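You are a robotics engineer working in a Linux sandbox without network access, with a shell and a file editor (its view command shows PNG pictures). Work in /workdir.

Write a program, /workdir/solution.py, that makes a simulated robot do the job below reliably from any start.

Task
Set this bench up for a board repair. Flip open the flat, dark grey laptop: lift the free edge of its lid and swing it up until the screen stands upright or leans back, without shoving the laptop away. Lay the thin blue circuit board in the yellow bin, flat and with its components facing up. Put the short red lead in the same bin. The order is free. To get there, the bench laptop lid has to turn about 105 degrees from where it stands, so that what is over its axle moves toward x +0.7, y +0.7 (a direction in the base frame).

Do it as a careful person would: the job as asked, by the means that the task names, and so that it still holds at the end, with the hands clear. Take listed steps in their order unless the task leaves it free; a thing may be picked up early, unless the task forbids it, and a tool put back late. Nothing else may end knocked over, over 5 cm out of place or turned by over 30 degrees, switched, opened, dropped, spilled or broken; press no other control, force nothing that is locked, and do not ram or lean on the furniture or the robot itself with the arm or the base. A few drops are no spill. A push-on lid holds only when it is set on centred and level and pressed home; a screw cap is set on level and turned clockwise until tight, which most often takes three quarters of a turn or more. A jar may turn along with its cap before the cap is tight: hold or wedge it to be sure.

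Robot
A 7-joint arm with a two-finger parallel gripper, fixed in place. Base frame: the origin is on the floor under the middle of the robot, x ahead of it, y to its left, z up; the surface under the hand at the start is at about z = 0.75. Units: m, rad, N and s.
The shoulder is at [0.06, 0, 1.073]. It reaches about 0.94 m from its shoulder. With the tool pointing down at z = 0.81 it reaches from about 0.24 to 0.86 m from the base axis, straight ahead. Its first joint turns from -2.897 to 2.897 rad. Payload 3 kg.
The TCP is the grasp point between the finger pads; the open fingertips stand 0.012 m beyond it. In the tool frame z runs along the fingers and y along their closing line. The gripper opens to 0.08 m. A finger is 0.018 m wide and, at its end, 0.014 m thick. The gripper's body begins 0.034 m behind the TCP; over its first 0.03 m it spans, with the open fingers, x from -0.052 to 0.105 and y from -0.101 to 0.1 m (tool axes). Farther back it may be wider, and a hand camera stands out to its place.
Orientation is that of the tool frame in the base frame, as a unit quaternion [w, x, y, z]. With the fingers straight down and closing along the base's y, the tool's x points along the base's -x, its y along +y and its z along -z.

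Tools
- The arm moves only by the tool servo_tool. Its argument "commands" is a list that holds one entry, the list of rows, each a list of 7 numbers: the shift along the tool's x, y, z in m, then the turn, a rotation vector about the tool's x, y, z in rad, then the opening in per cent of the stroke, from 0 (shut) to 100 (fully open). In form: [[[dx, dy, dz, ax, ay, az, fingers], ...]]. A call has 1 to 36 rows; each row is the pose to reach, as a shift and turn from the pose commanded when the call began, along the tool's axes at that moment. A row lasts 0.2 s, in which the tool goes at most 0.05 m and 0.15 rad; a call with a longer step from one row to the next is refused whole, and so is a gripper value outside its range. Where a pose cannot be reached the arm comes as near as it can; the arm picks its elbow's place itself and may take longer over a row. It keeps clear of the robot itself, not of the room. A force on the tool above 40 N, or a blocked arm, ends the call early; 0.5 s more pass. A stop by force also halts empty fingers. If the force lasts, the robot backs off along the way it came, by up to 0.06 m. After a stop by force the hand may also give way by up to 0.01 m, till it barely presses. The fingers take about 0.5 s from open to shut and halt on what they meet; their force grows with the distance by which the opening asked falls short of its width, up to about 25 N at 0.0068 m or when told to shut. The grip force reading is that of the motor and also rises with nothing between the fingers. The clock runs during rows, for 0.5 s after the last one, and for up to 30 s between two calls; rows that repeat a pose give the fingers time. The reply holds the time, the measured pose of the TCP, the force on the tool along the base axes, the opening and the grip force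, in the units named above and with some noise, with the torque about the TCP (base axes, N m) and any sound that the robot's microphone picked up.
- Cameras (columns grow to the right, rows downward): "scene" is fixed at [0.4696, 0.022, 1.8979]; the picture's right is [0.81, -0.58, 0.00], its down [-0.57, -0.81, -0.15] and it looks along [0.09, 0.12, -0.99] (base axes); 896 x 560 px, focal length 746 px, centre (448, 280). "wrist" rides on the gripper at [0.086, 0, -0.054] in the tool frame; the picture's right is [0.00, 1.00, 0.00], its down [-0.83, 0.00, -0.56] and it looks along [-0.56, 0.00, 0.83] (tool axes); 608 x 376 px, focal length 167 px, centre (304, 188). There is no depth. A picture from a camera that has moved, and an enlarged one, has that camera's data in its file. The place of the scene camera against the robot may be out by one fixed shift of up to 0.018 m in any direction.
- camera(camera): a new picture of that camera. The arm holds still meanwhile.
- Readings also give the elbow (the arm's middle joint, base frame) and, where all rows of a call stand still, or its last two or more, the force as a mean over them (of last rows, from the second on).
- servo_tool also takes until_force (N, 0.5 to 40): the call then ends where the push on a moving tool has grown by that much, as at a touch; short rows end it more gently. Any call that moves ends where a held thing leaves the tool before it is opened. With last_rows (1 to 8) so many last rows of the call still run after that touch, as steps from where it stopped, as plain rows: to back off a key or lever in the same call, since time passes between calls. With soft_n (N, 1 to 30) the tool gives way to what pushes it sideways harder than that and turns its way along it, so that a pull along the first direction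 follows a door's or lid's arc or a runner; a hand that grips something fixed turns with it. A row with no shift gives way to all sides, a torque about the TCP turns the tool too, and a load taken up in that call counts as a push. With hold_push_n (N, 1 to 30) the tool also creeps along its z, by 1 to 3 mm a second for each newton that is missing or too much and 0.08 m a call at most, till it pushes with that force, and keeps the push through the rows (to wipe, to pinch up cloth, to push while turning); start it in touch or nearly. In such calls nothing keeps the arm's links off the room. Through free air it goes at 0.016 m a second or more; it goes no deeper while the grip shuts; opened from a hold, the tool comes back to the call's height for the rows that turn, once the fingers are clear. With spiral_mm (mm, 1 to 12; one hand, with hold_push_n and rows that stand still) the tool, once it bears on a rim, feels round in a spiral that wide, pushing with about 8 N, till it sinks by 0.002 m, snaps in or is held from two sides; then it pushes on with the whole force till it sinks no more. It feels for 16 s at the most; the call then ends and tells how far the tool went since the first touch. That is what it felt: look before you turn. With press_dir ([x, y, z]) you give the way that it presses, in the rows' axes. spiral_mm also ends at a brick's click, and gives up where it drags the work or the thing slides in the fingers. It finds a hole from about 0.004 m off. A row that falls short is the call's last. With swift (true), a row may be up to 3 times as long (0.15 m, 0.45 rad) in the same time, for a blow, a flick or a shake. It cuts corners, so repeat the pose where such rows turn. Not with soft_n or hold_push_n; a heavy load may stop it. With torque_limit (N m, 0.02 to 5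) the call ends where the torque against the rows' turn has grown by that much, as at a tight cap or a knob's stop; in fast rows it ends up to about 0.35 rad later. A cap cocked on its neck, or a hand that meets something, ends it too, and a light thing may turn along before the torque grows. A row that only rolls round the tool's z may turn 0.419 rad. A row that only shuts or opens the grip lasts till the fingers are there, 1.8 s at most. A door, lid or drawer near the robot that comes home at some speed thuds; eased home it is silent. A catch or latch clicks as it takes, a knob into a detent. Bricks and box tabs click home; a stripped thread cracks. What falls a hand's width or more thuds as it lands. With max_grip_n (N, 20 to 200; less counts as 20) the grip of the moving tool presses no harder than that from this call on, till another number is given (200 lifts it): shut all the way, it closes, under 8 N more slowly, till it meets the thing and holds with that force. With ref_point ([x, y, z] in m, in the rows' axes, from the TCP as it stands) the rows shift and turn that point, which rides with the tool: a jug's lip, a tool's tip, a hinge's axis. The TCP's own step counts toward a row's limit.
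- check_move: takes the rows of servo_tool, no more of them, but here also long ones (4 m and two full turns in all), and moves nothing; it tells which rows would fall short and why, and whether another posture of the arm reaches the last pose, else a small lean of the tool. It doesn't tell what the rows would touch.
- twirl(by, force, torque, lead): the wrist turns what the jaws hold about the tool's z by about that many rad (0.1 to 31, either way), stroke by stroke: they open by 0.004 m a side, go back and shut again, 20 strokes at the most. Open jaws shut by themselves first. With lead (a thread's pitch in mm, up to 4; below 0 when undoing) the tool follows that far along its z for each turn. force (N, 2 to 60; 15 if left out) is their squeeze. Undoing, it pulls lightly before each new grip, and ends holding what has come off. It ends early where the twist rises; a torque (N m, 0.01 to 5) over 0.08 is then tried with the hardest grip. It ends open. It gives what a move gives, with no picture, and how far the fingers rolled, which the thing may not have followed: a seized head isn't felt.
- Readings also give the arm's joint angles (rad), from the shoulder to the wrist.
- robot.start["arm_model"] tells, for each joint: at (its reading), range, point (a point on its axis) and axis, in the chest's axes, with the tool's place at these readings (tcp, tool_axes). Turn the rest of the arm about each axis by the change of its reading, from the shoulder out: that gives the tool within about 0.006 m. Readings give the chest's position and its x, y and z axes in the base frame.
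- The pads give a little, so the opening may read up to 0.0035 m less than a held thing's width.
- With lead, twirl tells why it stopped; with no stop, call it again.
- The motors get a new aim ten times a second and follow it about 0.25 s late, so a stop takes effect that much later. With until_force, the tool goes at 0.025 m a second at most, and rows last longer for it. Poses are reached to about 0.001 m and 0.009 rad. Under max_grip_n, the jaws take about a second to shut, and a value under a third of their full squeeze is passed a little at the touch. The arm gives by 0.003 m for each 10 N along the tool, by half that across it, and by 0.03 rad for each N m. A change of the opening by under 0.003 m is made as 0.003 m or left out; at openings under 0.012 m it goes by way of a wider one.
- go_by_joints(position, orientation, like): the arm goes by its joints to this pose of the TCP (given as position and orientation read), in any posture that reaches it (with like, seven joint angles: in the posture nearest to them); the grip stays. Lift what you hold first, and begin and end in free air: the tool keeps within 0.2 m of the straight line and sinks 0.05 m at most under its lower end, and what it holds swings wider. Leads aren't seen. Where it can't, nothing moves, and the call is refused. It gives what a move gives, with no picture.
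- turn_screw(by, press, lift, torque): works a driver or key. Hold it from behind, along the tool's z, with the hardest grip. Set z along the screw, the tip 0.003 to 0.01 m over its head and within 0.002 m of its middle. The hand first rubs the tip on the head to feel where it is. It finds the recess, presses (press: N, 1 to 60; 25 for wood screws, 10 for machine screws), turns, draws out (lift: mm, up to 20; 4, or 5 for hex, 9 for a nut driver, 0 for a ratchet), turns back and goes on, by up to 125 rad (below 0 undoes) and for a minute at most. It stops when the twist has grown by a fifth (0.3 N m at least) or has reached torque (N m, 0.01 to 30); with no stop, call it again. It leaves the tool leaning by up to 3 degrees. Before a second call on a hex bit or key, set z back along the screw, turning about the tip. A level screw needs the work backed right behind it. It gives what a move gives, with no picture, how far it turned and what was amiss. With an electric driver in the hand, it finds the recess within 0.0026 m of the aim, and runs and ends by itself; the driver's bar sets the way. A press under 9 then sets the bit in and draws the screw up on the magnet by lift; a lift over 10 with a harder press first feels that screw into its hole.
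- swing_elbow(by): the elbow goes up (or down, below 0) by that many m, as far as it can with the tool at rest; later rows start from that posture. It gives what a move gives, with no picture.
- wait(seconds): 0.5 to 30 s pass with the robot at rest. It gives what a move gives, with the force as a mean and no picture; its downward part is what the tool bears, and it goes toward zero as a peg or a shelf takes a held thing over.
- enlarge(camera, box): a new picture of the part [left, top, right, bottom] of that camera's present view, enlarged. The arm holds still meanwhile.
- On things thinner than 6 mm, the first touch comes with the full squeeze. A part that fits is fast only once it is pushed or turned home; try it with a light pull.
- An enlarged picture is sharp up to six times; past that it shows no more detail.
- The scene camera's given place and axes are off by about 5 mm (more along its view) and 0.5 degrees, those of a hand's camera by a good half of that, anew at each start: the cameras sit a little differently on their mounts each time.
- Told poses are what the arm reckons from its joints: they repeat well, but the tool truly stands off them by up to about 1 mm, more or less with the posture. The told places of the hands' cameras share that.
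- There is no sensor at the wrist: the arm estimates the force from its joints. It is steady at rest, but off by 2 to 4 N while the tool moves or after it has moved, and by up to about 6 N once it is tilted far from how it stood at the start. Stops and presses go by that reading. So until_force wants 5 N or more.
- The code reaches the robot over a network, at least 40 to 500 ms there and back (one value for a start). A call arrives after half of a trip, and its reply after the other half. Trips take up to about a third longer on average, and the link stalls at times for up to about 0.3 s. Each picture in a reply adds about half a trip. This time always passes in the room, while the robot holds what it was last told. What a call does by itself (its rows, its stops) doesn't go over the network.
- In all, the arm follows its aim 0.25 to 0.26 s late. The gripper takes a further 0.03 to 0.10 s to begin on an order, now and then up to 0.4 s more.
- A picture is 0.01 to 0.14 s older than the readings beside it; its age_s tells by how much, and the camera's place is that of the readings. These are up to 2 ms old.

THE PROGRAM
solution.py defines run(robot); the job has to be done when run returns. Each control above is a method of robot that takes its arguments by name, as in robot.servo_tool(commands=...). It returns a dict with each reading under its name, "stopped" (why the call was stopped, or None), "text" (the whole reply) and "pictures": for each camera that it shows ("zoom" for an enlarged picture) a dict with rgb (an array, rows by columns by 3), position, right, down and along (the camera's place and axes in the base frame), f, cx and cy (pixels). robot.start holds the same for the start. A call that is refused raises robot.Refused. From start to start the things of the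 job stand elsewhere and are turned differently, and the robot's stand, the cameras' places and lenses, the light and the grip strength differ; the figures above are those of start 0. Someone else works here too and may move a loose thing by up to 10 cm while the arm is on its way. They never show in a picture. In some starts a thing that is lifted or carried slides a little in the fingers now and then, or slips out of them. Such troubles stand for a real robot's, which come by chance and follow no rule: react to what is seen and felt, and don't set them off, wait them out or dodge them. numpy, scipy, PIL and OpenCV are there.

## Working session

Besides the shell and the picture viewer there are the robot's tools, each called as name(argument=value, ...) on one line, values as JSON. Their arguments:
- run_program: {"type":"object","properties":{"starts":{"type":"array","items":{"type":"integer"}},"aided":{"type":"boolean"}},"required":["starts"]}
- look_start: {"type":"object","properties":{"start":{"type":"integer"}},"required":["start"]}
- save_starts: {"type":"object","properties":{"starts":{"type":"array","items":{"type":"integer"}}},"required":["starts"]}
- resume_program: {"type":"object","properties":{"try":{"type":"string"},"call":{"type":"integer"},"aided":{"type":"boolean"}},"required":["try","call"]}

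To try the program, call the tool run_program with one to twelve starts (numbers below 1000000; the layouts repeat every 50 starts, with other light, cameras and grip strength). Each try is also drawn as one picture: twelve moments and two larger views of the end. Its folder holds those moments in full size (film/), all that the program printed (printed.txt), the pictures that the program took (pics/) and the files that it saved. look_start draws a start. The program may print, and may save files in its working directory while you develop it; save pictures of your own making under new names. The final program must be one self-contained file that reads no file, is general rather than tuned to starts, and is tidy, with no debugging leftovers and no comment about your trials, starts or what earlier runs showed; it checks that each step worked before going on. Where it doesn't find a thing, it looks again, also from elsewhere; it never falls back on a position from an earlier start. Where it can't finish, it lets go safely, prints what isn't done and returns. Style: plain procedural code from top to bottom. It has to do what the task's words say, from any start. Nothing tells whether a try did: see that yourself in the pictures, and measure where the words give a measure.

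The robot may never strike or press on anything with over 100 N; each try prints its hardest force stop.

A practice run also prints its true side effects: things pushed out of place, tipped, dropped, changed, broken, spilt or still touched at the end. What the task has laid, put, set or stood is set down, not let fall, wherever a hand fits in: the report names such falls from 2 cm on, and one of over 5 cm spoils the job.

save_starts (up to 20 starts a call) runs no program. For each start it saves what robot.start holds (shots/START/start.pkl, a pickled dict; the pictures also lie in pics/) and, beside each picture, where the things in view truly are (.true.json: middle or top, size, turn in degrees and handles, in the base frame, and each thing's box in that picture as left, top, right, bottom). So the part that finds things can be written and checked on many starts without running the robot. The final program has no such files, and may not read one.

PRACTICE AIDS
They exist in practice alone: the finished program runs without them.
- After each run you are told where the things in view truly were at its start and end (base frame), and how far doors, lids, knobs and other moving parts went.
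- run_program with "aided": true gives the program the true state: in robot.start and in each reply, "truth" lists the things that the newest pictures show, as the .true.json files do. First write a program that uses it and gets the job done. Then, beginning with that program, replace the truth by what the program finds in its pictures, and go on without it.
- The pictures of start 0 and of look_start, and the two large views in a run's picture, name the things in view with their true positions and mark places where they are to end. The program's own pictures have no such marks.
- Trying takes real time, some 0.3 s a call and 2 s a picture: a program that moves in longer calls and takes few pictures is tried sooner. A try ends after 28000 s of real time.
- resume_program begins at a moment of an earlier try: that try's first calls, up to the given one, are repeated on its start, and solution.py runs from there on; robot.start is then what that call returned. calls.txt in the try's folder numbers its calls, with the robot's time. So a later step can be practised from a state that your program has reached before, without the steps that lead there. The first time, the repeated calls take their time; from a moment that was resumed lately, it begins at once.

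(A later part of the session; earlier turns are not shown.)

```bash
cd /workdir && ls && cat mk.sh && wc -l src/*.py && cat src/1_head.py src/2_arm.py
```

```text
__pycache__
body.py
exp_br.py
exp_drag.py
exp_hold.py
hard_board.pkl
hard_lead.pkl
kin.py
lib0.py
mk.sh
mklid.py
mkworlds.py
pics
runs
shots
solution.py
src
st.py
start0
t1.py
t10.py
t11.py
t12.py
t13.py
t14.py
t15.py
t16.py
t17.py
t2.py
t3.py
t4.py
t5.py
t6.py
t7.py
t8.py
t9.py
tools.py
tr.sh
vt.py
worlds.pkl
#!/bin/bash
cd /workdir; cat src/1_head.py src/2_arm.py src/3_see.py src/4_plan.py src/5_job.py > solution.py
if [ "$1" = dev ]; then cat src/9_dev.py >> solution.py; echo "$2" >> solution.py; fi
python3 -m py_compile solution.py; python3 -m pyflakes solution.py 2>/dev/null | head
  108 src/1_head.py
  229 src/2_arm.py
  245 src/3_see.py
  164 src/4_plan.py
  336 src/5_job.py
   81 src/9_dev.py
 1163 total
"""Set the bench up: board and lead into the yellow bin, then the laptop open."""
from itertools import product

import cv2
import numpy as np
from scipy.ndimage import map_coordinates
from scipy.optimize import minimize
from scipy.spatial.transform import Rotation

UP = np.array([0.0, 0.0, 1.0])
BENCH = 0.75
SHELF_SETBACK = 0.415          # from the bench's front edge to the shelf's
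SHELF_UNDERSIDE = BENCH + 0.272

# Length, width and height of the things. A pose is (x, y, z of the foot, heading of the length).
# The headings of the bin and the laptop point from their fronts to their backs.
SIZE = {
    "board": np.array([0.100, 0.070, 0.0016]),
    "lead": np.array([0.130, 0.010, 0.010]),
    "bin": np.array([0.230, 0.158, 0.120]),
    "laptop": np.array([0.230, 0.360, 0.027]),
}
COLOUR = {"board": "blue", "lead": "red", "bin": "yellow", "laptop": "dark"}
LEAST_MATCH = {"board": 0.45, "lead": 0.72, "bin": 0.8, "laptop": 0.8}      # share of the outline
SMALL_THINGS = ("board", "lead")
BIN_FLOOR = 0.004
BIN_FRONT_WALL = 0.061
BIN_INSIDE = np.array([0.111, 0.071])          # half length, half width
TERMINAL = np.array([0.022, 0.008, 0.010])     # the green block on the board
TERMINAL_AT = np.array([-0.031, 0.028, 0.0])
CLUTTER_HEIGHT = 0.045
HINGE_HEIGHT = 0.022
LID_GAP_HEIGHT = 0.0193
LID_SHUT = np.radians(4)
LID_GOAL = np.radians(105)
HOOK_RADIUS = 0.214            # from the hinge to where the finger lifts the lid

TIP = 0.012                    # fingertips beyond the TCP
STROKE = 0.08
HOVER = 0.07                   # height from which the hand comes down on a thing
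HIGHEST_RELEASE = 0.058        # of the TCP over the bench

ARM = {}                       # the arm's model, its readings and its commanded pose
WORLD = {}                     # what has been seen on the bench


class Setback(Exception):
    """A step did not work; the caller looks again and tries anew."""


# ---------------------------------------------------------------- geometry

def heading(angle):
    return np.array([np.cos(angle), np.sin(angle), 0.0])


def bearing(vector):
    return np.arctan2(vector[1], vector[0])


def turn(rotvec):
    return cv2.Rodrigues(np.array(rotvec, float))[0]


def rotvec_of(matrix):
    return Rotation.from_matrix(matrix).as_rotvec()


def tool_frame(yaw, tilt=0.0, roll=0.0):
    """Fingers down, camera toward yaw; tilt raises the camera, roll raises the tool's +y end."""
    x = heading(yaw)
    down = np.column_stack([x, np.cross(-UP, x), -UP])
    return down @ turn([-roll, 0, 0]) @ turn([0, tilt, 0])


def to_world(pose, points):
    return pose[:3] + np.asarray(points, float) @ turn(UP * pose[3]).T


def to_local(pose, points):
    return (np.asarray(points, float) - pose[:3]) @ turn(UP * pose[3])


def bounds(name):
    return SIZE[name] * [-0.5, -0.5, 0], SIZE[name] * [0.5, 0.5, 1]


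def corners(low, high):
    return np.array(list(product(*zip(low, high))))


def skin(low, high, step=0.006):
    """Points on the faces of a box."""
    axes = [np.linspace(a, b, int(np.ceil((b - a) / step)) + 1) for a, b in zip(low, high)]
    grid = np.stack(np.meshgrid(*axes), -1).reshape(-1, 3)
    return grid[(np.isclose(grid, low) | np.isclose(grid, high)).any(1)]


def clearance(points, boxes, radii=0.0):
    """Least distance from points (or balls) to boxes given as (pose, low, high)."""
    least = np.inf
    for pose, low, high in boxes:
        local = to_local(pose, points)
        outside = np.maximum(np.maximum(low - local, local - high), 0)
        least = min(least, (np.sqrt((outside ** 2).sum(-1)) - radii).min())
    return least


# ---------------------------------------------------------------- the arm's shape and kinematics

def load_arm(start):
    model, chest = start["arm_model"], np.array(start["chest position"])
    axes = np.array(model["axis"])
    ARM.update(
        at=np.array(model["at"]), range=np.array(model["range"]),
        point=np.array(model["point"]) + chest,
        axis=axes / np.linalg.norm(axes, axis=1, keepdims=True),
        tcp=np.array(model["tcp"]) + chest,
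        tool=Rotation.from_matrix(np.array(model["tool_axes"]).T).as_matrix(),
        hand=hand_shape(), grip=STROKE, held=None, load=np.zeros((0, 3)), lens_shift=np.zeros(3))
    note(start)


def hand_shape():
    """Points on the gripper's body, its fittings and its camera, in the tool frame."""
    body = skin([-0.018, -0.103, -0.098], [0.018, 0.102, -0.034])
    body[:, 0] *= np.interp(body[:, 2], [-0.098, -0.034], [1.75, 1.0])
    fittings = skin([-0.032, -0.09, -0.15], [0.032, 0.085, -0.1], 0.012)
    block = skin([-0.052, -0.016, -0.083], [-0.03, 0.016, -0.045])
    stalk = skin([-0.03, -0.005, -0.0045], [0.03, 0.005, 0.0045]) @ turn([0, 0.39, 0])
    camera = skin([-0.012] * 3, [0.012] * 3) @ turn([0, 0.6, 0])
    return np.vstack([body, fittings, block, stalk + [0.056, 0, -0.085], camera + [0.093, 0, -0.066]])


def hand_points(opening):
    pad = skin([-0.009, 0, -0.006], [0.009, 0.014, TIP])
    shank = skin([-0.011, 0.012, -0.034], [0.011, 0.025, -0.02])
    finger = np.vstack([pad, shank]) + [0, opening / 2, 0]
    return np.vstack([ARM["hand"], finger, finger * [1, -1, 1]])


def forward(joints):
    """The TCP's place and frame, and a point and the axis of every joint."""
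    frame, shift, points, axes = np.eye(3), np.zeros(3), [], []
    for point, axis, angle in zip(ARM["point"], ARM["axis"], joints - ARM["at"]):
        points.append(frame @ point + shift)
        axes.append(frame @ axis)
        frame = frame @ turn(axis * angle)
        shift = points[-1] - frame @ point
    return frame @ ARM["tcp"] + shift, frame @ ARM["tool"], np.array(points), np.array(axes)


def posture(place, frame, seed=None):
    """Elbow-up joint angles for a pose, well inside the joints' ranges, or None."""
    low, high = ARM["range"][:, 0] + 0.15, ARM["range"][:, 1] - 0.15
    low[3] = 0.7               # keeps the elbow bent
    if seed is None:
        swing = bearing(place - 0.2 * frame[:, 2] - ARM["point"][0])
        middle = (low[6] + high[6]) / 2
        roll = (swing - bearing(-frame[:, 0]) - middle + np.pi) % (2 * np.pi) - np.pi + middle
        seed = [swing, 0.4, 0, 1.8, 0, 0.95, roll]
    joints, last = np.array(seed, float), np.inf
    for _ in range(30):
        at, has, points, axes = forward(joints)
        error = np.r_[place - at, 0.3 * rotvec_of(frame @ has.T)]
        miss = np.linalg.norm(error)
        if miss < 3e-4:
            return joints
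        if miss > 0.97 * last:
            break
        last = miss
        jacobian = np.vstack([np.cross(axes, at - points).T, 0.3 * axes.T])
        jacobian[:, 2] = 0
        step = jacobian.T @ np.linalg.solve(jacobian @ jacobian.T + 1e-4 * np.eye(6), error)
        joints = np.clip(joints + step * min(1, 0.4 / np.abs(step).max()), low, high)
    return None


def wrist_is_clear(place, frame, boxes):
    balls = place - np.outer([0.14, 0.175, 0.21, 0.26], frame[:, 2])
    return clearance(balls, boxes, np.array([0.046, 0.047, 0.052, 0.054])) > 0.004


def forearm_is_clear(joints, boxes):
    _, _, points, axes = forward(joints)
    balls = points[5] + np.outer([-0.08, 0, 0.08], axes[5])
    return clearance(balls, boxes, np.array([0.05, 0.06, 0.05])) > 0.004


def arm_fits(poses, boxes, joints=None):
    """Whether the arm can run through these poses and keep off the boxes."""
    if not all(wrist_is_clear(*pose, boxes) for pose in poses):
        return False
    for pose in poses:
        joints = posture(*pose, joints)
        if joints is None or not forearm_is_clear(joints, boxes):
            return False
    return True


def room(poses, points, boxes):
    """The least distance from the boxes that points on the tool keep in these poses."""
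    return min(clearance(place + points @ frame.T, boxes) for place, frame in poses)


def obstacles(but=()):
    """Boxes round the shelf and everything known on the bench."""
    boxes = list(WORLD.get("clutter", []))
    for name in SIZE:
        if name in WORLD and name not in but and not (ARM["held"] and ARM["held"]["name"] == name):
            low, high = bounds(name)
            boxes.append((WORLD[name], low, np.maximum(high, [0, 0, 0.013])))
    if "edge" in WORLD:
        boxes.append((WORLD["edge"], [SHELF_SETBACK - 0.008, -2, SHELF_UNDERSIDE - BENCH - 0.008], [2, 2, 1]))
    if WORLD["lid"] > LID_SHUT and "lid" not in but:
        half = [0.02, SIZE["laptop"][1] / 2, 0.02]
        for radius in np.linspace(0.02, 0.22, 6):
            middle = lid_point(WORLD["lid"], radius)
            boxes.append((WORLD["laptop"], middle - half, middle + half))
    return boxes


def lid_point(angle, radius, side=0.0, above=0.0):
    """A point that turns with the lid, in the laptop's frame."""
    hinge = np.array([SIZE["laptop"][0] / 2, side, HINGE_HEIGHT])
    return hinge + turn([0, angle, 0]) @ [-radius, 0, above]


# ---------------------------------------------------------------- moving

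def note(reply, aim=None):
    """Keep a reply's readings and tell whether the tool got to its aim."""
    w, x, y, z = reply["orientation"]
    place, frame = np.array(reply["position"]), Rotation.from_quat([x, y, z, w]).as_matrix()
    arrived = (aim is not None and not reply["stopped"] and np.linalg.norm(aim[0] - place) < 0.006
               and np.linalg.norm(rotvec_of(frame.T @ aim[1])) < 0.04)
    ARM.update(place=place, frame=frame, joints=np.array(reply["joint angles"]),
               opening=reply["opening"], force=np.array(reply["contact_force"]),
               stopped=reply["stopped"], aim=aim if arrived else (place, frame))
    return arrived


def servo(robot, poses, step=0.03, **options):
    """Go through the poses in straight lines; False if the tool was stopped or fell short."""
    path, (place, frame) = [], ARM["aim"]
    for goal, goal_frame in poses:
        twist = rotvec_of(frame.T @ goal_frame)
        count = int(max(np.linalg.norm(goal - place) / step, np.linalg.norm(twist) / 0.1)) + 1
        for share in np.arange(1, count + 1) / count:
            path.append((place + share * (goal - place), frame @ turn(share * twist)))
        place, frame = goal, goal_frame
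    for first in range(0, len(path), 36):
        part, (place, frame) = path[first:first + 36], ARM["aim"]
        rows = [np.r_[frame.T @ (p - place), rotvec_of(frame.T @ f), ARM["grip"] / STROKE * 100].tolist()
                for p, f in part]
        if not note(robot.servo_tool(commands=[rows], **options), part[-1]):
            return False
    return True


def move(robot, poses, step=0.03, **options):
    if not servo(robot, poses, step, **options):
        raise Setback(ARM["stopped"] or "the arm fell short")


def feel(robot, way, step=0.001):
    """Creep along a way until the tool touches something; True if it did."""
    place, frame = ARM["aim"]
    servo(robot, [(place + way, frame)], step, until_force=5)
    return bool(ARM["stopped"])


def set_grip(robot, opening):
    if opening != ARM["grip"]:
        ARM["grip"] = opening
        servo(robot, [ARM["aim"]] * 3)


def leg_is_clear(start, end, points, boxes, margin):
    count = int(np.abs(end - start).max() / 0.04) + 2
    lowest = min(BENCH + 0.02, (ARM["place"] + points @ ARM["frame"].T)[:, 2].min() - 0.002)
    for share in sorted(np.arange(1, count) / count, key=lambda s: abs(s - 0.5)):
        joints = start + share * (end - start)
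        place, frame = forward(joints)[:2]
        cloud = place + points @ frame.T
        wanted = min(margin, 0.002 * count * min(share, 1 - share))
        if not (cloud[:, 2].min() > lowest and wrist_is_clear(place, frame, boxes)
                and forearm_is_clear(joints, boxes) and clearance(cloud, boxes) > wanted):
            return False
    return True


def detours(joints, other):
    """Postures higher up or nearer the bench's front than this one, or with the hand turned as in another."""
    place, frame = forward(joints)[:2]
    inward = heading(WORLD["edge"][3] if "edge" in WORLD else bearing(place))
    shifts = ((0, 0.03), (0, 0.07), (0, 0.13), (0.04, 0), (0.1, 0), (0.08, 0.1), (0.2, 0.02), (0.18, 0.14), (0.05, 0.25))
    places = [place - back * inward + rise * UP for back, rise in shifts
              if not (back and ARM["held"] and to_local(WORLD["edge"], place)[0] - back < 0.06)]
    found = [posture(p, frame, joints) for p in places] + [posture(places[0], forward(other)[1], other)]
    return [[]] + [[q] for q in found if q is not None]


def plan_route(goal):
    """The shortest clear row of postures to a goal; a load is kept low and over the bench."""
    start, boxes = ARM["joints"], obstacles()
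    points, options = np.vstack([hand_points(ARM["opening"]), ARM["load"]]), []
    for out, back in product(detours(start, goal), detours(goal, start)):
        route = [start, *out, *back, goal]
        cost = np.linalg.norm(np.diff(route, axis=0), axis=1).sum() + 0.3 * len(route)
        if ARM["held"]:
            cost += 30 * max(forward(joints)[0][2] for joints in route)
        options += [(cost + extra, margin, route) for margin, extra in ((0.02, 0), (0.01, 1.5), (0.004, 10))]
    for _, margin, route in sorted(options, key=lambda option: option[0]):
        if all(leg_is_clear(a, b, points, boxes, margin) for a, b in zip(route, route[1:])):
            return route[1:]
    raise Setback("there is no clear route")


def travel(robot, place, frame):
    """Go by the joints to a pose in free air."""
    if np.linalg.norm(place - ARM["place"]) < 0.015 and np.linalg.norm(rotvec_of(frame.T @ ARM["frame"])) < 0.1:
        return move(robot, [(place, frame)])
    goal = posture(place, frame)
    if goal is None:
        raise Setback("a pose is out of reach")
    for joints in plan_route(goal):
        aim = (place, frame) if joints is goal else forward(joints)[:2]
        x, y, z, w = Rotation.from_matrix(aim[1]).as_quat().tolist()
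        try:
            reply = robot.go_by_joints(position=aim[0].tolist(), orientation=[w, x, y, z], like=joints.tolist())
            arrived = note(reply, aim)
        except robot.Refused:
            arrived = servo(robot, [forward(q)[:2] for q in np.linspace(ARM["joints"], joints, 12)[1:-1]] + [aim])
        if not arrived:
            raise Setback(ARM["stopped"] or "the arm fell short")
```

```bash
cd /workdir && cat src/3_see.py
```

```text
# ---------------------------------------------------------------- pictures

def project(picture, points):
    offsets = points - picture["position"]
    depth = np.maximum(offsets @ picture["along"], 0.005)[..., None]
    slopes = offsets @ np.column_stack([picture["right"], picture["down"]]) / depth
    return picture["f"] * slopes + [picture["cx"], picture["cy"]]


def sample(image, pixels):
    """An image's values at some pixels; NaN beyond its border."""
    return map_coordinates(image, [pixels[..., 1] - 0.5, pixels[..., 0] - 0.5], order=1, cval=np.nan)


def silhouette(picture, solids):
    mask = np.zeros(picture["rgb"].shape[:2], np.uint8)
    for solid in solids:
        cv2.fillConvexPoly(mask, cv2.convexHull(project(picture, solid).astype(np.int32)), 1)
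    return mask > 0


def colours(rgb):
    """Images that are high where a picture has one or another colour."""
    rgb = rgb.astype(np.float32) / WORLD.get("tint", 1)
    red, green, blue = np.moveaxis(rgb / (rgb.max(-1, keepdims=True) + 25), -1, 0)
    return dict(
        dark=-np.log(rgb.mean(-1) + 10), warm=red - blue,
        yellow=np.clip((np.minimum(red, green) - blue - 0.1) / 0.25, 0, 1),
        blue=np.clip((blue - np.maximum(red, green) - 0.08) / 0.25, 0, 1),
        cool=np.clip((blue - np.minimum(red, green) + 0.4) / 0.4, 0, 1),
        green=np.clip((green - np.maximum(red, blue) - 0.05) / 0.15, 0, 1),
        red=np.clip((red - green - np.maximum(green - blue, 0) - 0.08) / 0.3, 0, 1))


def develop(picture):
    """A wrist picture with its colour images, which are blank where the hand is in the way."""
    place, frame = ARM["place"], ARM["frame"]
    finger = np.vstack([corners([-0.01, -0.001, -0.007], [0.01, 0.015, TIP + 0.001]),
                        corners([-0.012, 0.011, -0.036], [0.012, 0.026, -0.025])]) + [0, ARM["opening"] / 2, 0]
    hand = [finger, finger * [1, -1, 1], corners([-0.018, -0.2, -0.07], [0.018, 0.2, -0.035])]
    hidden = silhouette(picture, [place + part @ frame.T for part in hand])
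    return dict(picture, position=picture["position"] + frame @ ARM["lens_shift"],
                **colours(np.where(hidden[..., None], np.nan, picture["rgb"])))


def look(robot):
    return develop(robot.camera(camera="wrist")["pictures"]["wrist"])


def outline_steps(picture, colour, solids, reach):
    """By how much a colour is stronger just inside than just outside, all round some convex solids."""
    pixels, normals, borders = [], [], []
    for solid in solids:
        hull = project(picture, solid)
        hull = hull[cv2.convexHull(hull.astype(np.float32), returnPoints=False)[:, 0]]
        sides = np.roll(hull, -1, 0) - hull
        lengths = np.linalg.norm(sides, axis=1) + 1e-9
        outward, ends = sides[:, ::-1] * [1, -1] / lengths[:, None], np.cumsum(lengths)
        marks = (np.arange(120) + 0.5) / 120 * ends[-1]
        side = np.searchsorted(ends, marks)
        pixels.append(hull[side] + sides[side] * (1 - (ends[side] - marks) / lengths[side])[:, None])
        normals.append(outward[side])
        borders.append((outward, (hull * outward).sum(1)))
    pixels, offsets = np.vstack(pixels), reach * np.array([0.25, 0.55, 1.0])[:, None, None] * np.vstack(normals)
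    steps = (sample(picture[colour], pixels - offsets) - sample(picture[colour], pixels + offsets)).mean(0)
    steps = steps[~np.any([((pixels + offsets[-1]) @ outward.T < levels).all(1) for outward, levels in borders], 0)]
    seen = steps[np.isfinite(steps)]
    return np.pad(seen, (0, max(1, int(0.75 * len(steps)) - len(seen))))       # a quarter may be hidden


def fit_outline(picture, colour, solids_of, guess, doubt):
    """The numbers near a guess that put solids on their outline, and the share of it that matches."""
    def mismatch(numbers, reach):
        return -np.tanh(outline_steps(picture, colour, solids_of(numbers), reach)).mean()

    pixels = [project(picture, np.vstack(solids_of(guess + change))) for change in (0, *np.diag(doubt))]
    widest = max(np.median(np.linalg.norm(moved - pixels[0], axis=1)) for moved in pixels[1:]) + 2
    for reach in np.geomspace(widest, 2, 4):
        simplex = np.vstack([guess, guess + np.diag(doubt) * 0.5 * reach / widest])
        guess = minimize(mismatch, guess, (reach,), "Nelder-Mead",
                         options=dict(initial_simplex=simplex, maxfev=25 * len(guess))).x
    return guess, np.mean(outline_steps(picture, colour, solids_of(guess), 3) > 0.12)


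def calibrate(picture):
    """Find how the hand camera sits on its mount, from where it shows the finger pads."""
    pad = corners([-0.0095, 0.0002, -0.0042], [0.008, 0.0102, 0.0102]) + [0, ARM["opening"] / 2, 0]

    def pads(shift):
        return [ARM["place"] + (pad * [1, side, 1] - shift) @ ARM["frame"].T for side in (1, -1)]

    picture = dict(picture, **colours(picture["rgb"]))
    fits = [fit_outline(picture, "dark", pads, guess, [0.004] * 3) for guess in corners([-0.003] * 3, [0.003] * 3)]
    ARM["lens_shift"] = max(fits, key=lambda fit: fit[1])[0]


# ---------------------------------------------------------------- finding things

def shape(name):
    """The convex parts of a thing that show its colour."""
    if name == "lead":
        ring = np.array([[0, 0.0034 * np.cos(a), 0.005 + 0.0034 * np.sin(a)] for a in np.arange(8) * np.pi / 4])
        return [np.vstack([ring + [end * 0.0135, 0, 0], ring + [end * 0.0545, 0, 0]]) for end in (-1, 1)]
    low, high = bounds(name)
    if name == "bin":
        lip = np.array([0, 0.004, 0])
        return [np.vstack([corners(low + lip, high - lip), corners(low + 0.113 * UP, high - 0.002 * UP)])]
    return [corners(low, high)]


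def solids_at(name, pose):
    return [to_world(pose, part) for part in shape(name)]


def grid(xs, ys):
    return np.stack(np.meshgrid(xs, ys, [0.0], indexing="ij"), -1)[:, :, 0]


def square(reach, cell):
    steps = np.arange(-int(reach / cell), int(reach / cell) + 1) * cell
    return grid(steps, steps)


def search(picture, name, near, reach):
    """Rough poses near a place at which a thing's colour fills its footprint and little else."""
    cell, border = {"board": (0.004, 0.012), "lead": (0.0025, 0.012)}.get(name, (0.008, 0.025))
    half = np.array([0.055, 0.0055]) if name == "lead" else SIZE[name][:2] / 2
    places, window = np.r_[near[:2], BENCH] + square(reach + 0.1, cell), square(np.linalg.norm(half + border), cell)
    view = sample(picture[COLOUR[name]], project(picture, places + (0.005 if name == "lead" else SIZE[name][2]) * UP))
    if "edge" in WORLD:
        view[np.abs(to_local(WORLD["edge"], places)[..., 0] - 0.27) > 0.3] = np.nan
    if name == "laptop":
        view = np.clip(view - np.nanmedian(picture["dark"]), -0.2, 0.6)
    view, best, angles = np.nan_to_num(view), np.zeros(view.shape), np.zeros(view.shape)
    for angle in np.arange(30) * np.pi / 30:
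        local = np.abs(window @ turn(UP * angle))[..., :2]
        inside = (local < half).all(-1) & (local[..., 0] > (0.013 if name == "lead" else -1))
        around = (local < half + border).all(-1) & ~inside
        score = cv2.filter2D(view, -1, inside / inside.sum() - around / around.sum(), borderType=cv2.BORDER_CONSTANT)
        angles[score > best] = angle
        best = np.maximum(best, score)
    poses, least = [], max(0.1, 0.5 * best.max())
    swings = np.arange(6) * np.pi / 6 if name == "bin" else [0]
    while len(poses) < 3 * len(swings) and best.max() > least:
        peak = np.unravel_index(best.argmax(), best.shape)
        poses += [np.r_[places[peak], angles[peak] + swing] for swing in swings]
        best[np.linalg.norm(places - places[peak], axis=-1) < 0.5 * half.max()] = 0
    return poses


def settle(picture, name, pose, doubt):
    """A rough pose moved onto the thing's outline, and the share of the outline that is seen."""
    def solids_of(change):
        return solids_at(name, pose + np.insert(change, 2, 0))

    doubts = [doubt, doubt, 2 * doubt / SIZE[name].max()]
    colour = "cool" if name == "board" and in_bin(pose) else COLOUR[name]      # the bin's light dulls the blue
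    change, share = fit_outline(picture, colour, solids_of, np.zeros(3), doubts)
    return pose + np.insert(change, 2, 0), share


def facing(picture, name, pose):
    """Of the two headings that an outline allows, the right one; None for a board that lies face down."""
    both = [pose, pose + [0, 0, 0, np.pi]]
    if name != "board":
        inward = WORLD["edge"][3] if "edge" in WORLD else bearing(pose)
        return max(both, key=lambda way: np.cos(way[3] - inward))
    block = TERMINAL_AT + skin(TERMINAL * [-0.5, -0.5, 0], TERMINAL * [0.5, 0.5, 1], 0.003)
    views = [sample(picture["green"], project(picture, to_world(way, block))) for way in both]
    green = np.nan_to_num(views, nan=0.2 if name in WORLD else 0).mean(1)      # a finger may hide the block
    return both[np.argmax(green)] if max(green) > 0.1 else None


def in_bin(pose):
    return "bin" in WORLD and (np.abs(to_local(WORLD["bin"], pose[:3])[:2]) < BIN_INSIDE).all()


def locate(picture, name, near, reach):
    """Note a thing's pose if the picture shows it near a place; True if it does."""
    fits = []
    for pose in search(picture, name, near, reach) + ([WORLD[name]] if name in WORLD else []):
        level = BENCH + BIN_FLOOR * (name in SMALL_THINGS and in_bin(pose))
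        fits.append(settle(picture, name, np.r_[pose[:2], level, pose[3]], 0.07 * SIZE[name][0]))
    pose, share = max(fits, key=lambda fit: fit[1], default=(None, 0))
    if share > LEAST_MATCH[name]:
        pose = facing(picture, name, pose)
        if pose is not None:
            WORLD[name] = pose
            return True
    return False


def find_edge(picture, inside):
    """Note the bench's front edge, where the warm top ends between a place on it and the robot, and the top's tint."""
    depths, best = np.arange(-0.6, -0.08, 0.004), (0.015, None)
    ground = grid(depths, np.linspace(-0.6, 0.6, 60))
    for angle in bearing(inside) + np.radians(np.arange(-75, 75, 0.5)):
        pose = np.r_[inside[:3], angle]
        warm = sample(picture["warm"], project(picture, to_world(pose, ground)))
        steps = np.nan_to_num(np.clip(warm[2:] - warm[:-2], -0.08, 0.08)).mean(1)
        if steps.max() > best[0]:
            best = steps.max(), np.r_[to_world(pose, [depths[steps.argmax() + 1], 0, 0]), angle]
    if best[1] is not None:
        WORLD["edge"] = best[1]
        pixels = project(picture, to_world(best[1], grid([0.02, 0.04], np.linspace(-0.5, 0.5, 60))))
        tint = np.array([np.nanmedian(sample(plane.astype(float), pixels)) for plane in cv2.split(picture["rgb"])])
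        WORLD["tint"] = (tint / tint.max()).astype(np.float32)


def find_clutter(picture):
    """Note boxes round the dark things on the bench that are no part of the job."""
    known = [to_world(WORLD[name], corners(bounds(name)[0] - 0.01, bounds(name)[1] + 0.01)) for name in SIZE if name in WORLD]
    ground = grid(np.arange(0.012, 0.5, 0.004), np.arange(-0.9, 0.9, 0.004))
    dark = np.where(silhouette(picture, known), np.nan, picture["dark"]) - np.nanmedian(picture["dark"])
    mask = (sample(dark, project(picture, to_world(WORLD["edge"], ground))) > 0.9).astype(np.uint8)
    mask = cv2.morphologyEx(mask, cv2.MORPH_OPEN, np.ones((5, 5)))
    WORLD["clutter"] = []
    for column, row, columns, rows, area in cv2.connectedComponentsWithStats(mask)[2][1:]:
        if area > 250:
            low, high = ground[row, column], ground[row + rows - 1, column + columns - 1]
            WORLD["clutter"].append((WORLD["edge"], low, high + CLUTTER_HEIGHT * UP))


def lid_solid(pose, angle):
    plate = corners([0, -SIZE["laptop"][1] / 2, -0.001], [SIZE["laptop"][0], SIZE["laptop"][1] / 2, 0.005])
    return to_world(pose, [lid_point(angle, *corner) for corner in plate])


def fit_laptop(picture):
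    """Note the laptop's pose and its lid's angle if the picture shows it near its known pose; True if it does."""
    pose, base = WORLD["laptop"], corners(bounds("laptop")[0], bounds("laptop")[1] - 0.009 * UP)

    def solids_of(numbers):
        moved = pose + np.insert(numbers[:3], 2, 0)
        return [to_world(moved, base), lid_solid(moved, numbers[3])]

    guesses = np.outer(np.radians(np.arange(0, 126, 1.5)), [0, 0, 0, 1])
    scores = np.array([np.tanh(4 * outline_steps(picture, "dark", solids_of(guess), 5)).mean() for guess in guesses])
    peaks = [i for i in np.argsort(-scores) if scores[i] == scores[max(0, i - 2):i + 3].max()]
    fits = [fit_outline(picture, "dark", solids_of, guesses[i], [0.012, 0.012, 0.06, 0.04]) for i in peaks[:4]]
    numbers, share = max(fits, key=lambda fit: fit[1] + 0.04 * (abs(fit[0][3] - WORLD["lid"]) < 0.1))
    if share > LEAST_MATCH["laptop"]:
        WORLD.update(laptop=pose + np.insert(numbers[:3], 2, 0), lid=numbers[3])
    return share > LEAST_MATCH["laptop"]
```

```bash
cd /workdir && cat src/4_plan.py
```

```text
# ---------------------------------------------------------------- planning grasps and set-downs

def grasp_options(name, pose):
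    """(cost, fit for the bin, spot, yaw, tilt, opening, width, swing) for each way to take a thing.

    The hand only fits into the bin close to a side wall, with its camera outside of it,
    so a grasp that is fit for the bin is near one end, with the camera beyond that end.
    The board's terminal block gives the pads more to hold than its thin edges do.
    A lead that is taken askew swings into line with the pads as they shut.
    """
    options = []
    tilts = np.radians([4, -6, 13, -15, 22, -23, 30, -30, 37, 44])
    for yaw, tilt in product((pose[3], pose[3] + np.pi), tilts):
        if name == "board":
            for width, across in ((TERMINAL[1], 0), (TERMINAL[0], np.pi / 2)):
                fit = yaw != pose[3] and tilt == tilts[0] and across == 0
                spot = to_world(pose, TERMINAL_AT) + SIZE[name][2] * UP
                options.append((abs(tilt) + 0.1 * across - fit, fit, spot, yaw + across, tilt, width + 0.014, width, 0))
            for along, opening in product((0, 0.02, -0.02, 0.037, -0.037), (STROKE, 0.076)):
                cost = 1 + abs(tilt) + 5 * abs(along) + 100 * (STROKE - opening)
                options.append((cost, False, pose[:3] + along * heading(yaw), yaw, tilt, opening, SIZE[name][1], 0))
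        else:
            for along, swing in product((0.04, 0.02, 0, -0.02, -0.04, 0.05, -0.05), np.arange(-5, 6) * 0.21):
                fit = along == 0.04 and tilt == tilts[0] and swing == 0
                cost = abs(tilt) + 5 * abs(along) + 1.5 * abs(swing) - fit
                opening = min(STROKE, (0.024 + 0.018 * abs(np.sin(swing))) / np.cos(swing))
                options.append((cost, fit, pose[:3] + along * heading(yaw), yaw + swing, tilt, opening, 0.007, swing))
    return options


def plan_grasp(name, pose, only_fit=False):
    """The best grasp that is in reach and clear of everything else, or None."""
    boxes, least, best = obstacles(but=[name]), np.inf, None
    ranked = [(option[0] + 0.4 * WORLD["missed"].count((name, number)) - 0.01 * heading(option[3]) @ ARM["frame"][:, 0],
               number, option) for number, option in enumerate(grasp_options(name, pose)) if option[1] or not only_fit]
    for cost, number, (_, fit, spot, yaw, tilt, opening, width, swing) in sorted(ranked):
        if cost > least:
            break
        place, frame = spot + (0.009 * abs(np.sin(tilt)) + TIP * np.cos(tilt)) * UP, tool_frame(yaw, tilt)
        way = [(place + rise * UP, frame) for rise in (0, 0.03, HOVER)]
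        after = np.r_[spot + turn(UP * swing) @ (pose[:3] - spot), pose[3] + swing]
        load = to_world(after, skin(*bounds(name)))
        if ((place + ARM["hand"] @ frame.T)[:, 2].min() < BENCH + 0.008
                or swing and clearance(load, boxes) < 0.004 or not arm_fits(way, boxes)):
            continue
        margin = room(way, hand_points(opening), boxes)
        cost += np.interp(margin, [0.003, 0.007, 0.015], [2.5, 0.3, 0], left=np.inf)
        if cost < least:
            least, best = cost, dict(
                name=name, number=number, place=place, frame=frame, opening=opening, width=width, fit=fit,
                pose=after, load=(load - place) @ frame, parts=[(part - place) @ frame for part in solids_at(name, after)])
    return best


def open_spots(name, pose):
    """Free places on the bench for a thing, the handiest first."""
    edge, boxes = WORLD["edge"], obstacles(but=[name])
    middle = to_local(edge, WORLD["bin"][:3])[1]
    spots = to_world(edge, list(product(np.arange(0.09, 0.3, 0.03), middle + np.arange(-0.45, 0.45, 0.03), [0])))
    return sorted((spot for spot in spots if clearance(spot, boxes) > 0.085),
                  key=lambda spot: np.linalg.norm(spot - pose[:3]) - 3 * min(clearance(spot, boxes), 0.13)
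                  + 2 * max(np.linalg.norm((spot - ARM["point"][0])[:2]), 0.68))


def plan_rest(grasp):
    """The TCP's pose that lays a held thing in the open, where it can be taken for the bin."""
    name, pose, boxes = grasp["name"], grasp["pose"], obstacles()
    points = np.vstack([hand_points(grasp["opening"]), grasp["load"]])
    for seed, spot, swing in product((ARM["joints"], None), open_spots(name, pose), (0, -0.6, 0.6, -1.3, 1.3)):
        place = spot + turn(UP * swing) @ (grasp["place"] - pose[:3])
        frame = turn(UP * swing) @ grasp["frame"]
        way, rest = [(place + HOVER * UP, frame), (place, frame)], np.r_[spot, pose[3] + swing]
        if arm_fits(way, boxes, seed) and room(way, points, boxes) > 0.012 and plan_grasp(name, rest, only_fit=True):
            return place, frame, rest
    raise Setback("there is no free place on the bench")


def plan_drag(name, pose):
    """A pose with the shut fingertips on a thing, and a shift that draws it toward the open bench."""
    boxes, points, body = obstacles(but=[name]), hand_points(0), to_world(pose, skin(*bounds(name)))
    aim, inset = bearing(open_spots(name, pose)[0] - pose[:3]), np.maximum(SIZE[name] / 2 - 0.015, 0)
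    spots = to_world(pose, np.unique(grid(np.linspace(-1, 1, 5), [-1, 0, 1]).reshape(-1, 3) * inset, axis=0))
    outward = bearing(pose[:3] - ARM["point"][0])
    frames = [turn(lean * heading(outward + way - np.pi / 2)) @ tool_frame(outward + yaw) for lean, way, yaw
              in product(np.radians([5, 17, 30, 44]), (0, 0.4, -0.4, 0.9, -0.9), np.arange(-12, 12) * np.pi / 12)]
    frames = [frame for frame in frames if (ARM["hand"] @ frame[2]).min() > (points @ frame[2]).min() + 0.008]
    for swing in (0, -0.5, 0.5, -1, 1):
        shift = 0.06 * heading(aim + swing)
        if (to_local(WORLD["edge"], pose[:3] + shift)[0] < 0.05
                or clearance(np.vstack([body + shift / 2, body + shift]), boxes) < 0.005):
            continue
        for spot, frame in product(sorted(spots, key=lambda spot: np.linalg.norm(spot - pose[:3] - shift / 2)), frames):
            tips = skin([-0.009, -0.01, TIP], [0.009, 0.01, TIP], 0.002) @ frame.T
            place = spot + 0.8 * SIZE[name][2] * UP - tips[tips[:, 2] < tips[:, 2].min() + 0.002].mean(0)
            way = [(p, frame) for p in (place, place + HOVER * UP, place + shift, place + shift + HOVER * UP)]
            if arm_fits(way, boxes) and room(way, points, boxes) > 0.005:
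                return dict(name=name, number=None, place=place, frame=frame, opening=0, shift=shift)
    raise Setback(f"the hand doesn't get at the {name}")


def bin_walls(slack):
    pose, (low, high) = WORLD["bin"], bounds("bin")
    low, high, (length, width) = low - [slack, slack, 0], high + [slack, slack, 0], BIN_INSIDE - slack
    return [(pose, low, [high[0], -width, high[2]]), (pose, [low[0], width, 0], high),
            (pose, low, [-length, high[1], BIN_FRONT_WALL]), (pose, [length, low[1], 0], high)]


def plan_set_down(opening):
    """Poses that lead over the bin's low front wall and down to the lowest release that fits, or None."""
    pose, held = WORLD["bin"], ARM["held"]
    boxes = bin_walls(0.003) + obstacles(but=["bin", *SMALL_THINGS])
    points = np.vstack([hand_points(opening), held["load"]])
    contents = [(WORLD[name], *bounds(name)) for name in SMALL_THINGS if name in WORLD and name != held["name"]]
    depths = (0, -0.01, -0.02, -0.03, -0.04, -0.052, -0.064) if held["name"] == "board" else (-0.069, -0.057, -0.04, -0.015)
    options = []
    for side, tilt, lean, yaw in product((-1, 1), np.radians([12, 14, 16, 18, 20, 24]),
                                         np.radians([0, 3, 6, 10, 15, 20]), (0, -0.12, 0.12)):
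        frame = tool_frame(pose[3] + side * np.pi / 2 + yaw, tilt, side * lean)
        hang = held["load"] @ frame.T
        for depth in depths:
            floor = to_world(pose, [depth, 0, BIN_FLOOR]) - np.r_[hang.mean(0)[:2], hang[:, 2].min()]
            joints = posture(floor + 0.01 * UP, frame)
            if joints is None or not arm_fits([(floor + 0.01 * UP, frame)], boxes, joints):
                continue
            cost = (0.1 * abs(depth - depths[0]) + 0.02 * (lean + abs(yaw)) + 0.0007 * abs(joints[6] - ARM["joints"][6])
                    + 0.01 * (clearance(floor + hang, contents) < 0.003))
            for across, rise in product((0, 0.005, 0.01), np.arange(0.002, 0.03, 0.003)):
                place = floor + side * across * heading(pose[3] + np.pi / 2) + rise * UP
                fall = rise + hang[:, 2].mean() - hang[:, 2].min()
                if 0.03 < place[2] - BENCH < HIGHEST_RELEASE:
                    options.append((cost + fall, depth, place, frame))
    for _, depth, place, frame in sorted(options, key=lambda option: option[0]):
        above = np.r_[place[:2], BENCH + BIN_FRONT_WALL + 0.016 - (ARM["load"] @ frame[2]).min()]
        before = above - (depth + 0.19) * heading(pose[3]) + 0.01 * UP
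        way = [(p, frame) for p in (*np.linspace(place, above, 4), (above + before) / 2, before)]
        if room(way[:1], points, boxes[:4]) > 0.003 and room(way, points, boxes) > 0.003 and arm_fits(way, boxes):
            return (before, frame), (above, frame), (place, frame)
    return None


def hook_pose(stance, angle, overlap, drop=0.0):
    """The TCP's pose that has the lower finger under a front corner of the lid, reaching in from the side."""
    side, roll, lean = stance
    pitch = np.interp(angle, np.radians([0, 12, 40, 100]), [0, np.radians(12), 0, -lean])
    roll = np.interp(angle, np.radians([12, 60]), [np.radians(43), roll])
    frame = turn([0, pitch, 0]) @ tool_frame(np.pi, 0, -side * roll)
    finger = (skin([-0.009, 0, -0.018], [0.009, 0.014, 0], 0.001) * [1, side, 1]) @ frame.T
    normal = turn([0, angle, 0]) @ UP
    bulge = (finger[side * finger[:, 1] <= max(overlap, 0) + 1e-6] @ normal).max()
    corner = lid_point(angle, HOOK_RADIUS, side * (SIZE["laptop"][1] / 2 - overlap), -0.001 - bulge - drop)
    laptop = WORLD["laptop"]
    return to_world(laptop, corner - frame @ [0, side * STROKE / 2, TIP]), turn(UP * laptop[3]) @ frame


def plan_stance(start):
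    """A side of the laptop, and a roll and a lean of the hand, with which the lid can be swung all the way."""
    boxes, points = obstacles(but=["laptop", "lid"]), hand_points(STROKE)
    for margin, side, roll, lean in product((0.02, 0.005), (-1, 1), np.radians([50, 40, 60]), np.radians([10, 20, 0, 30, 40, 50])):
        way = [hook_pose((side, roll, lean), angle, 0.013) for angle in np.linspace(max(start, 0.15), LID_GOAL, 12)]
        if arm_fits(way, boxes) and room(way, points, boxes) > margin:
            return side, roll, lean
    raise Setback("the lid's corners are out of reach")
```

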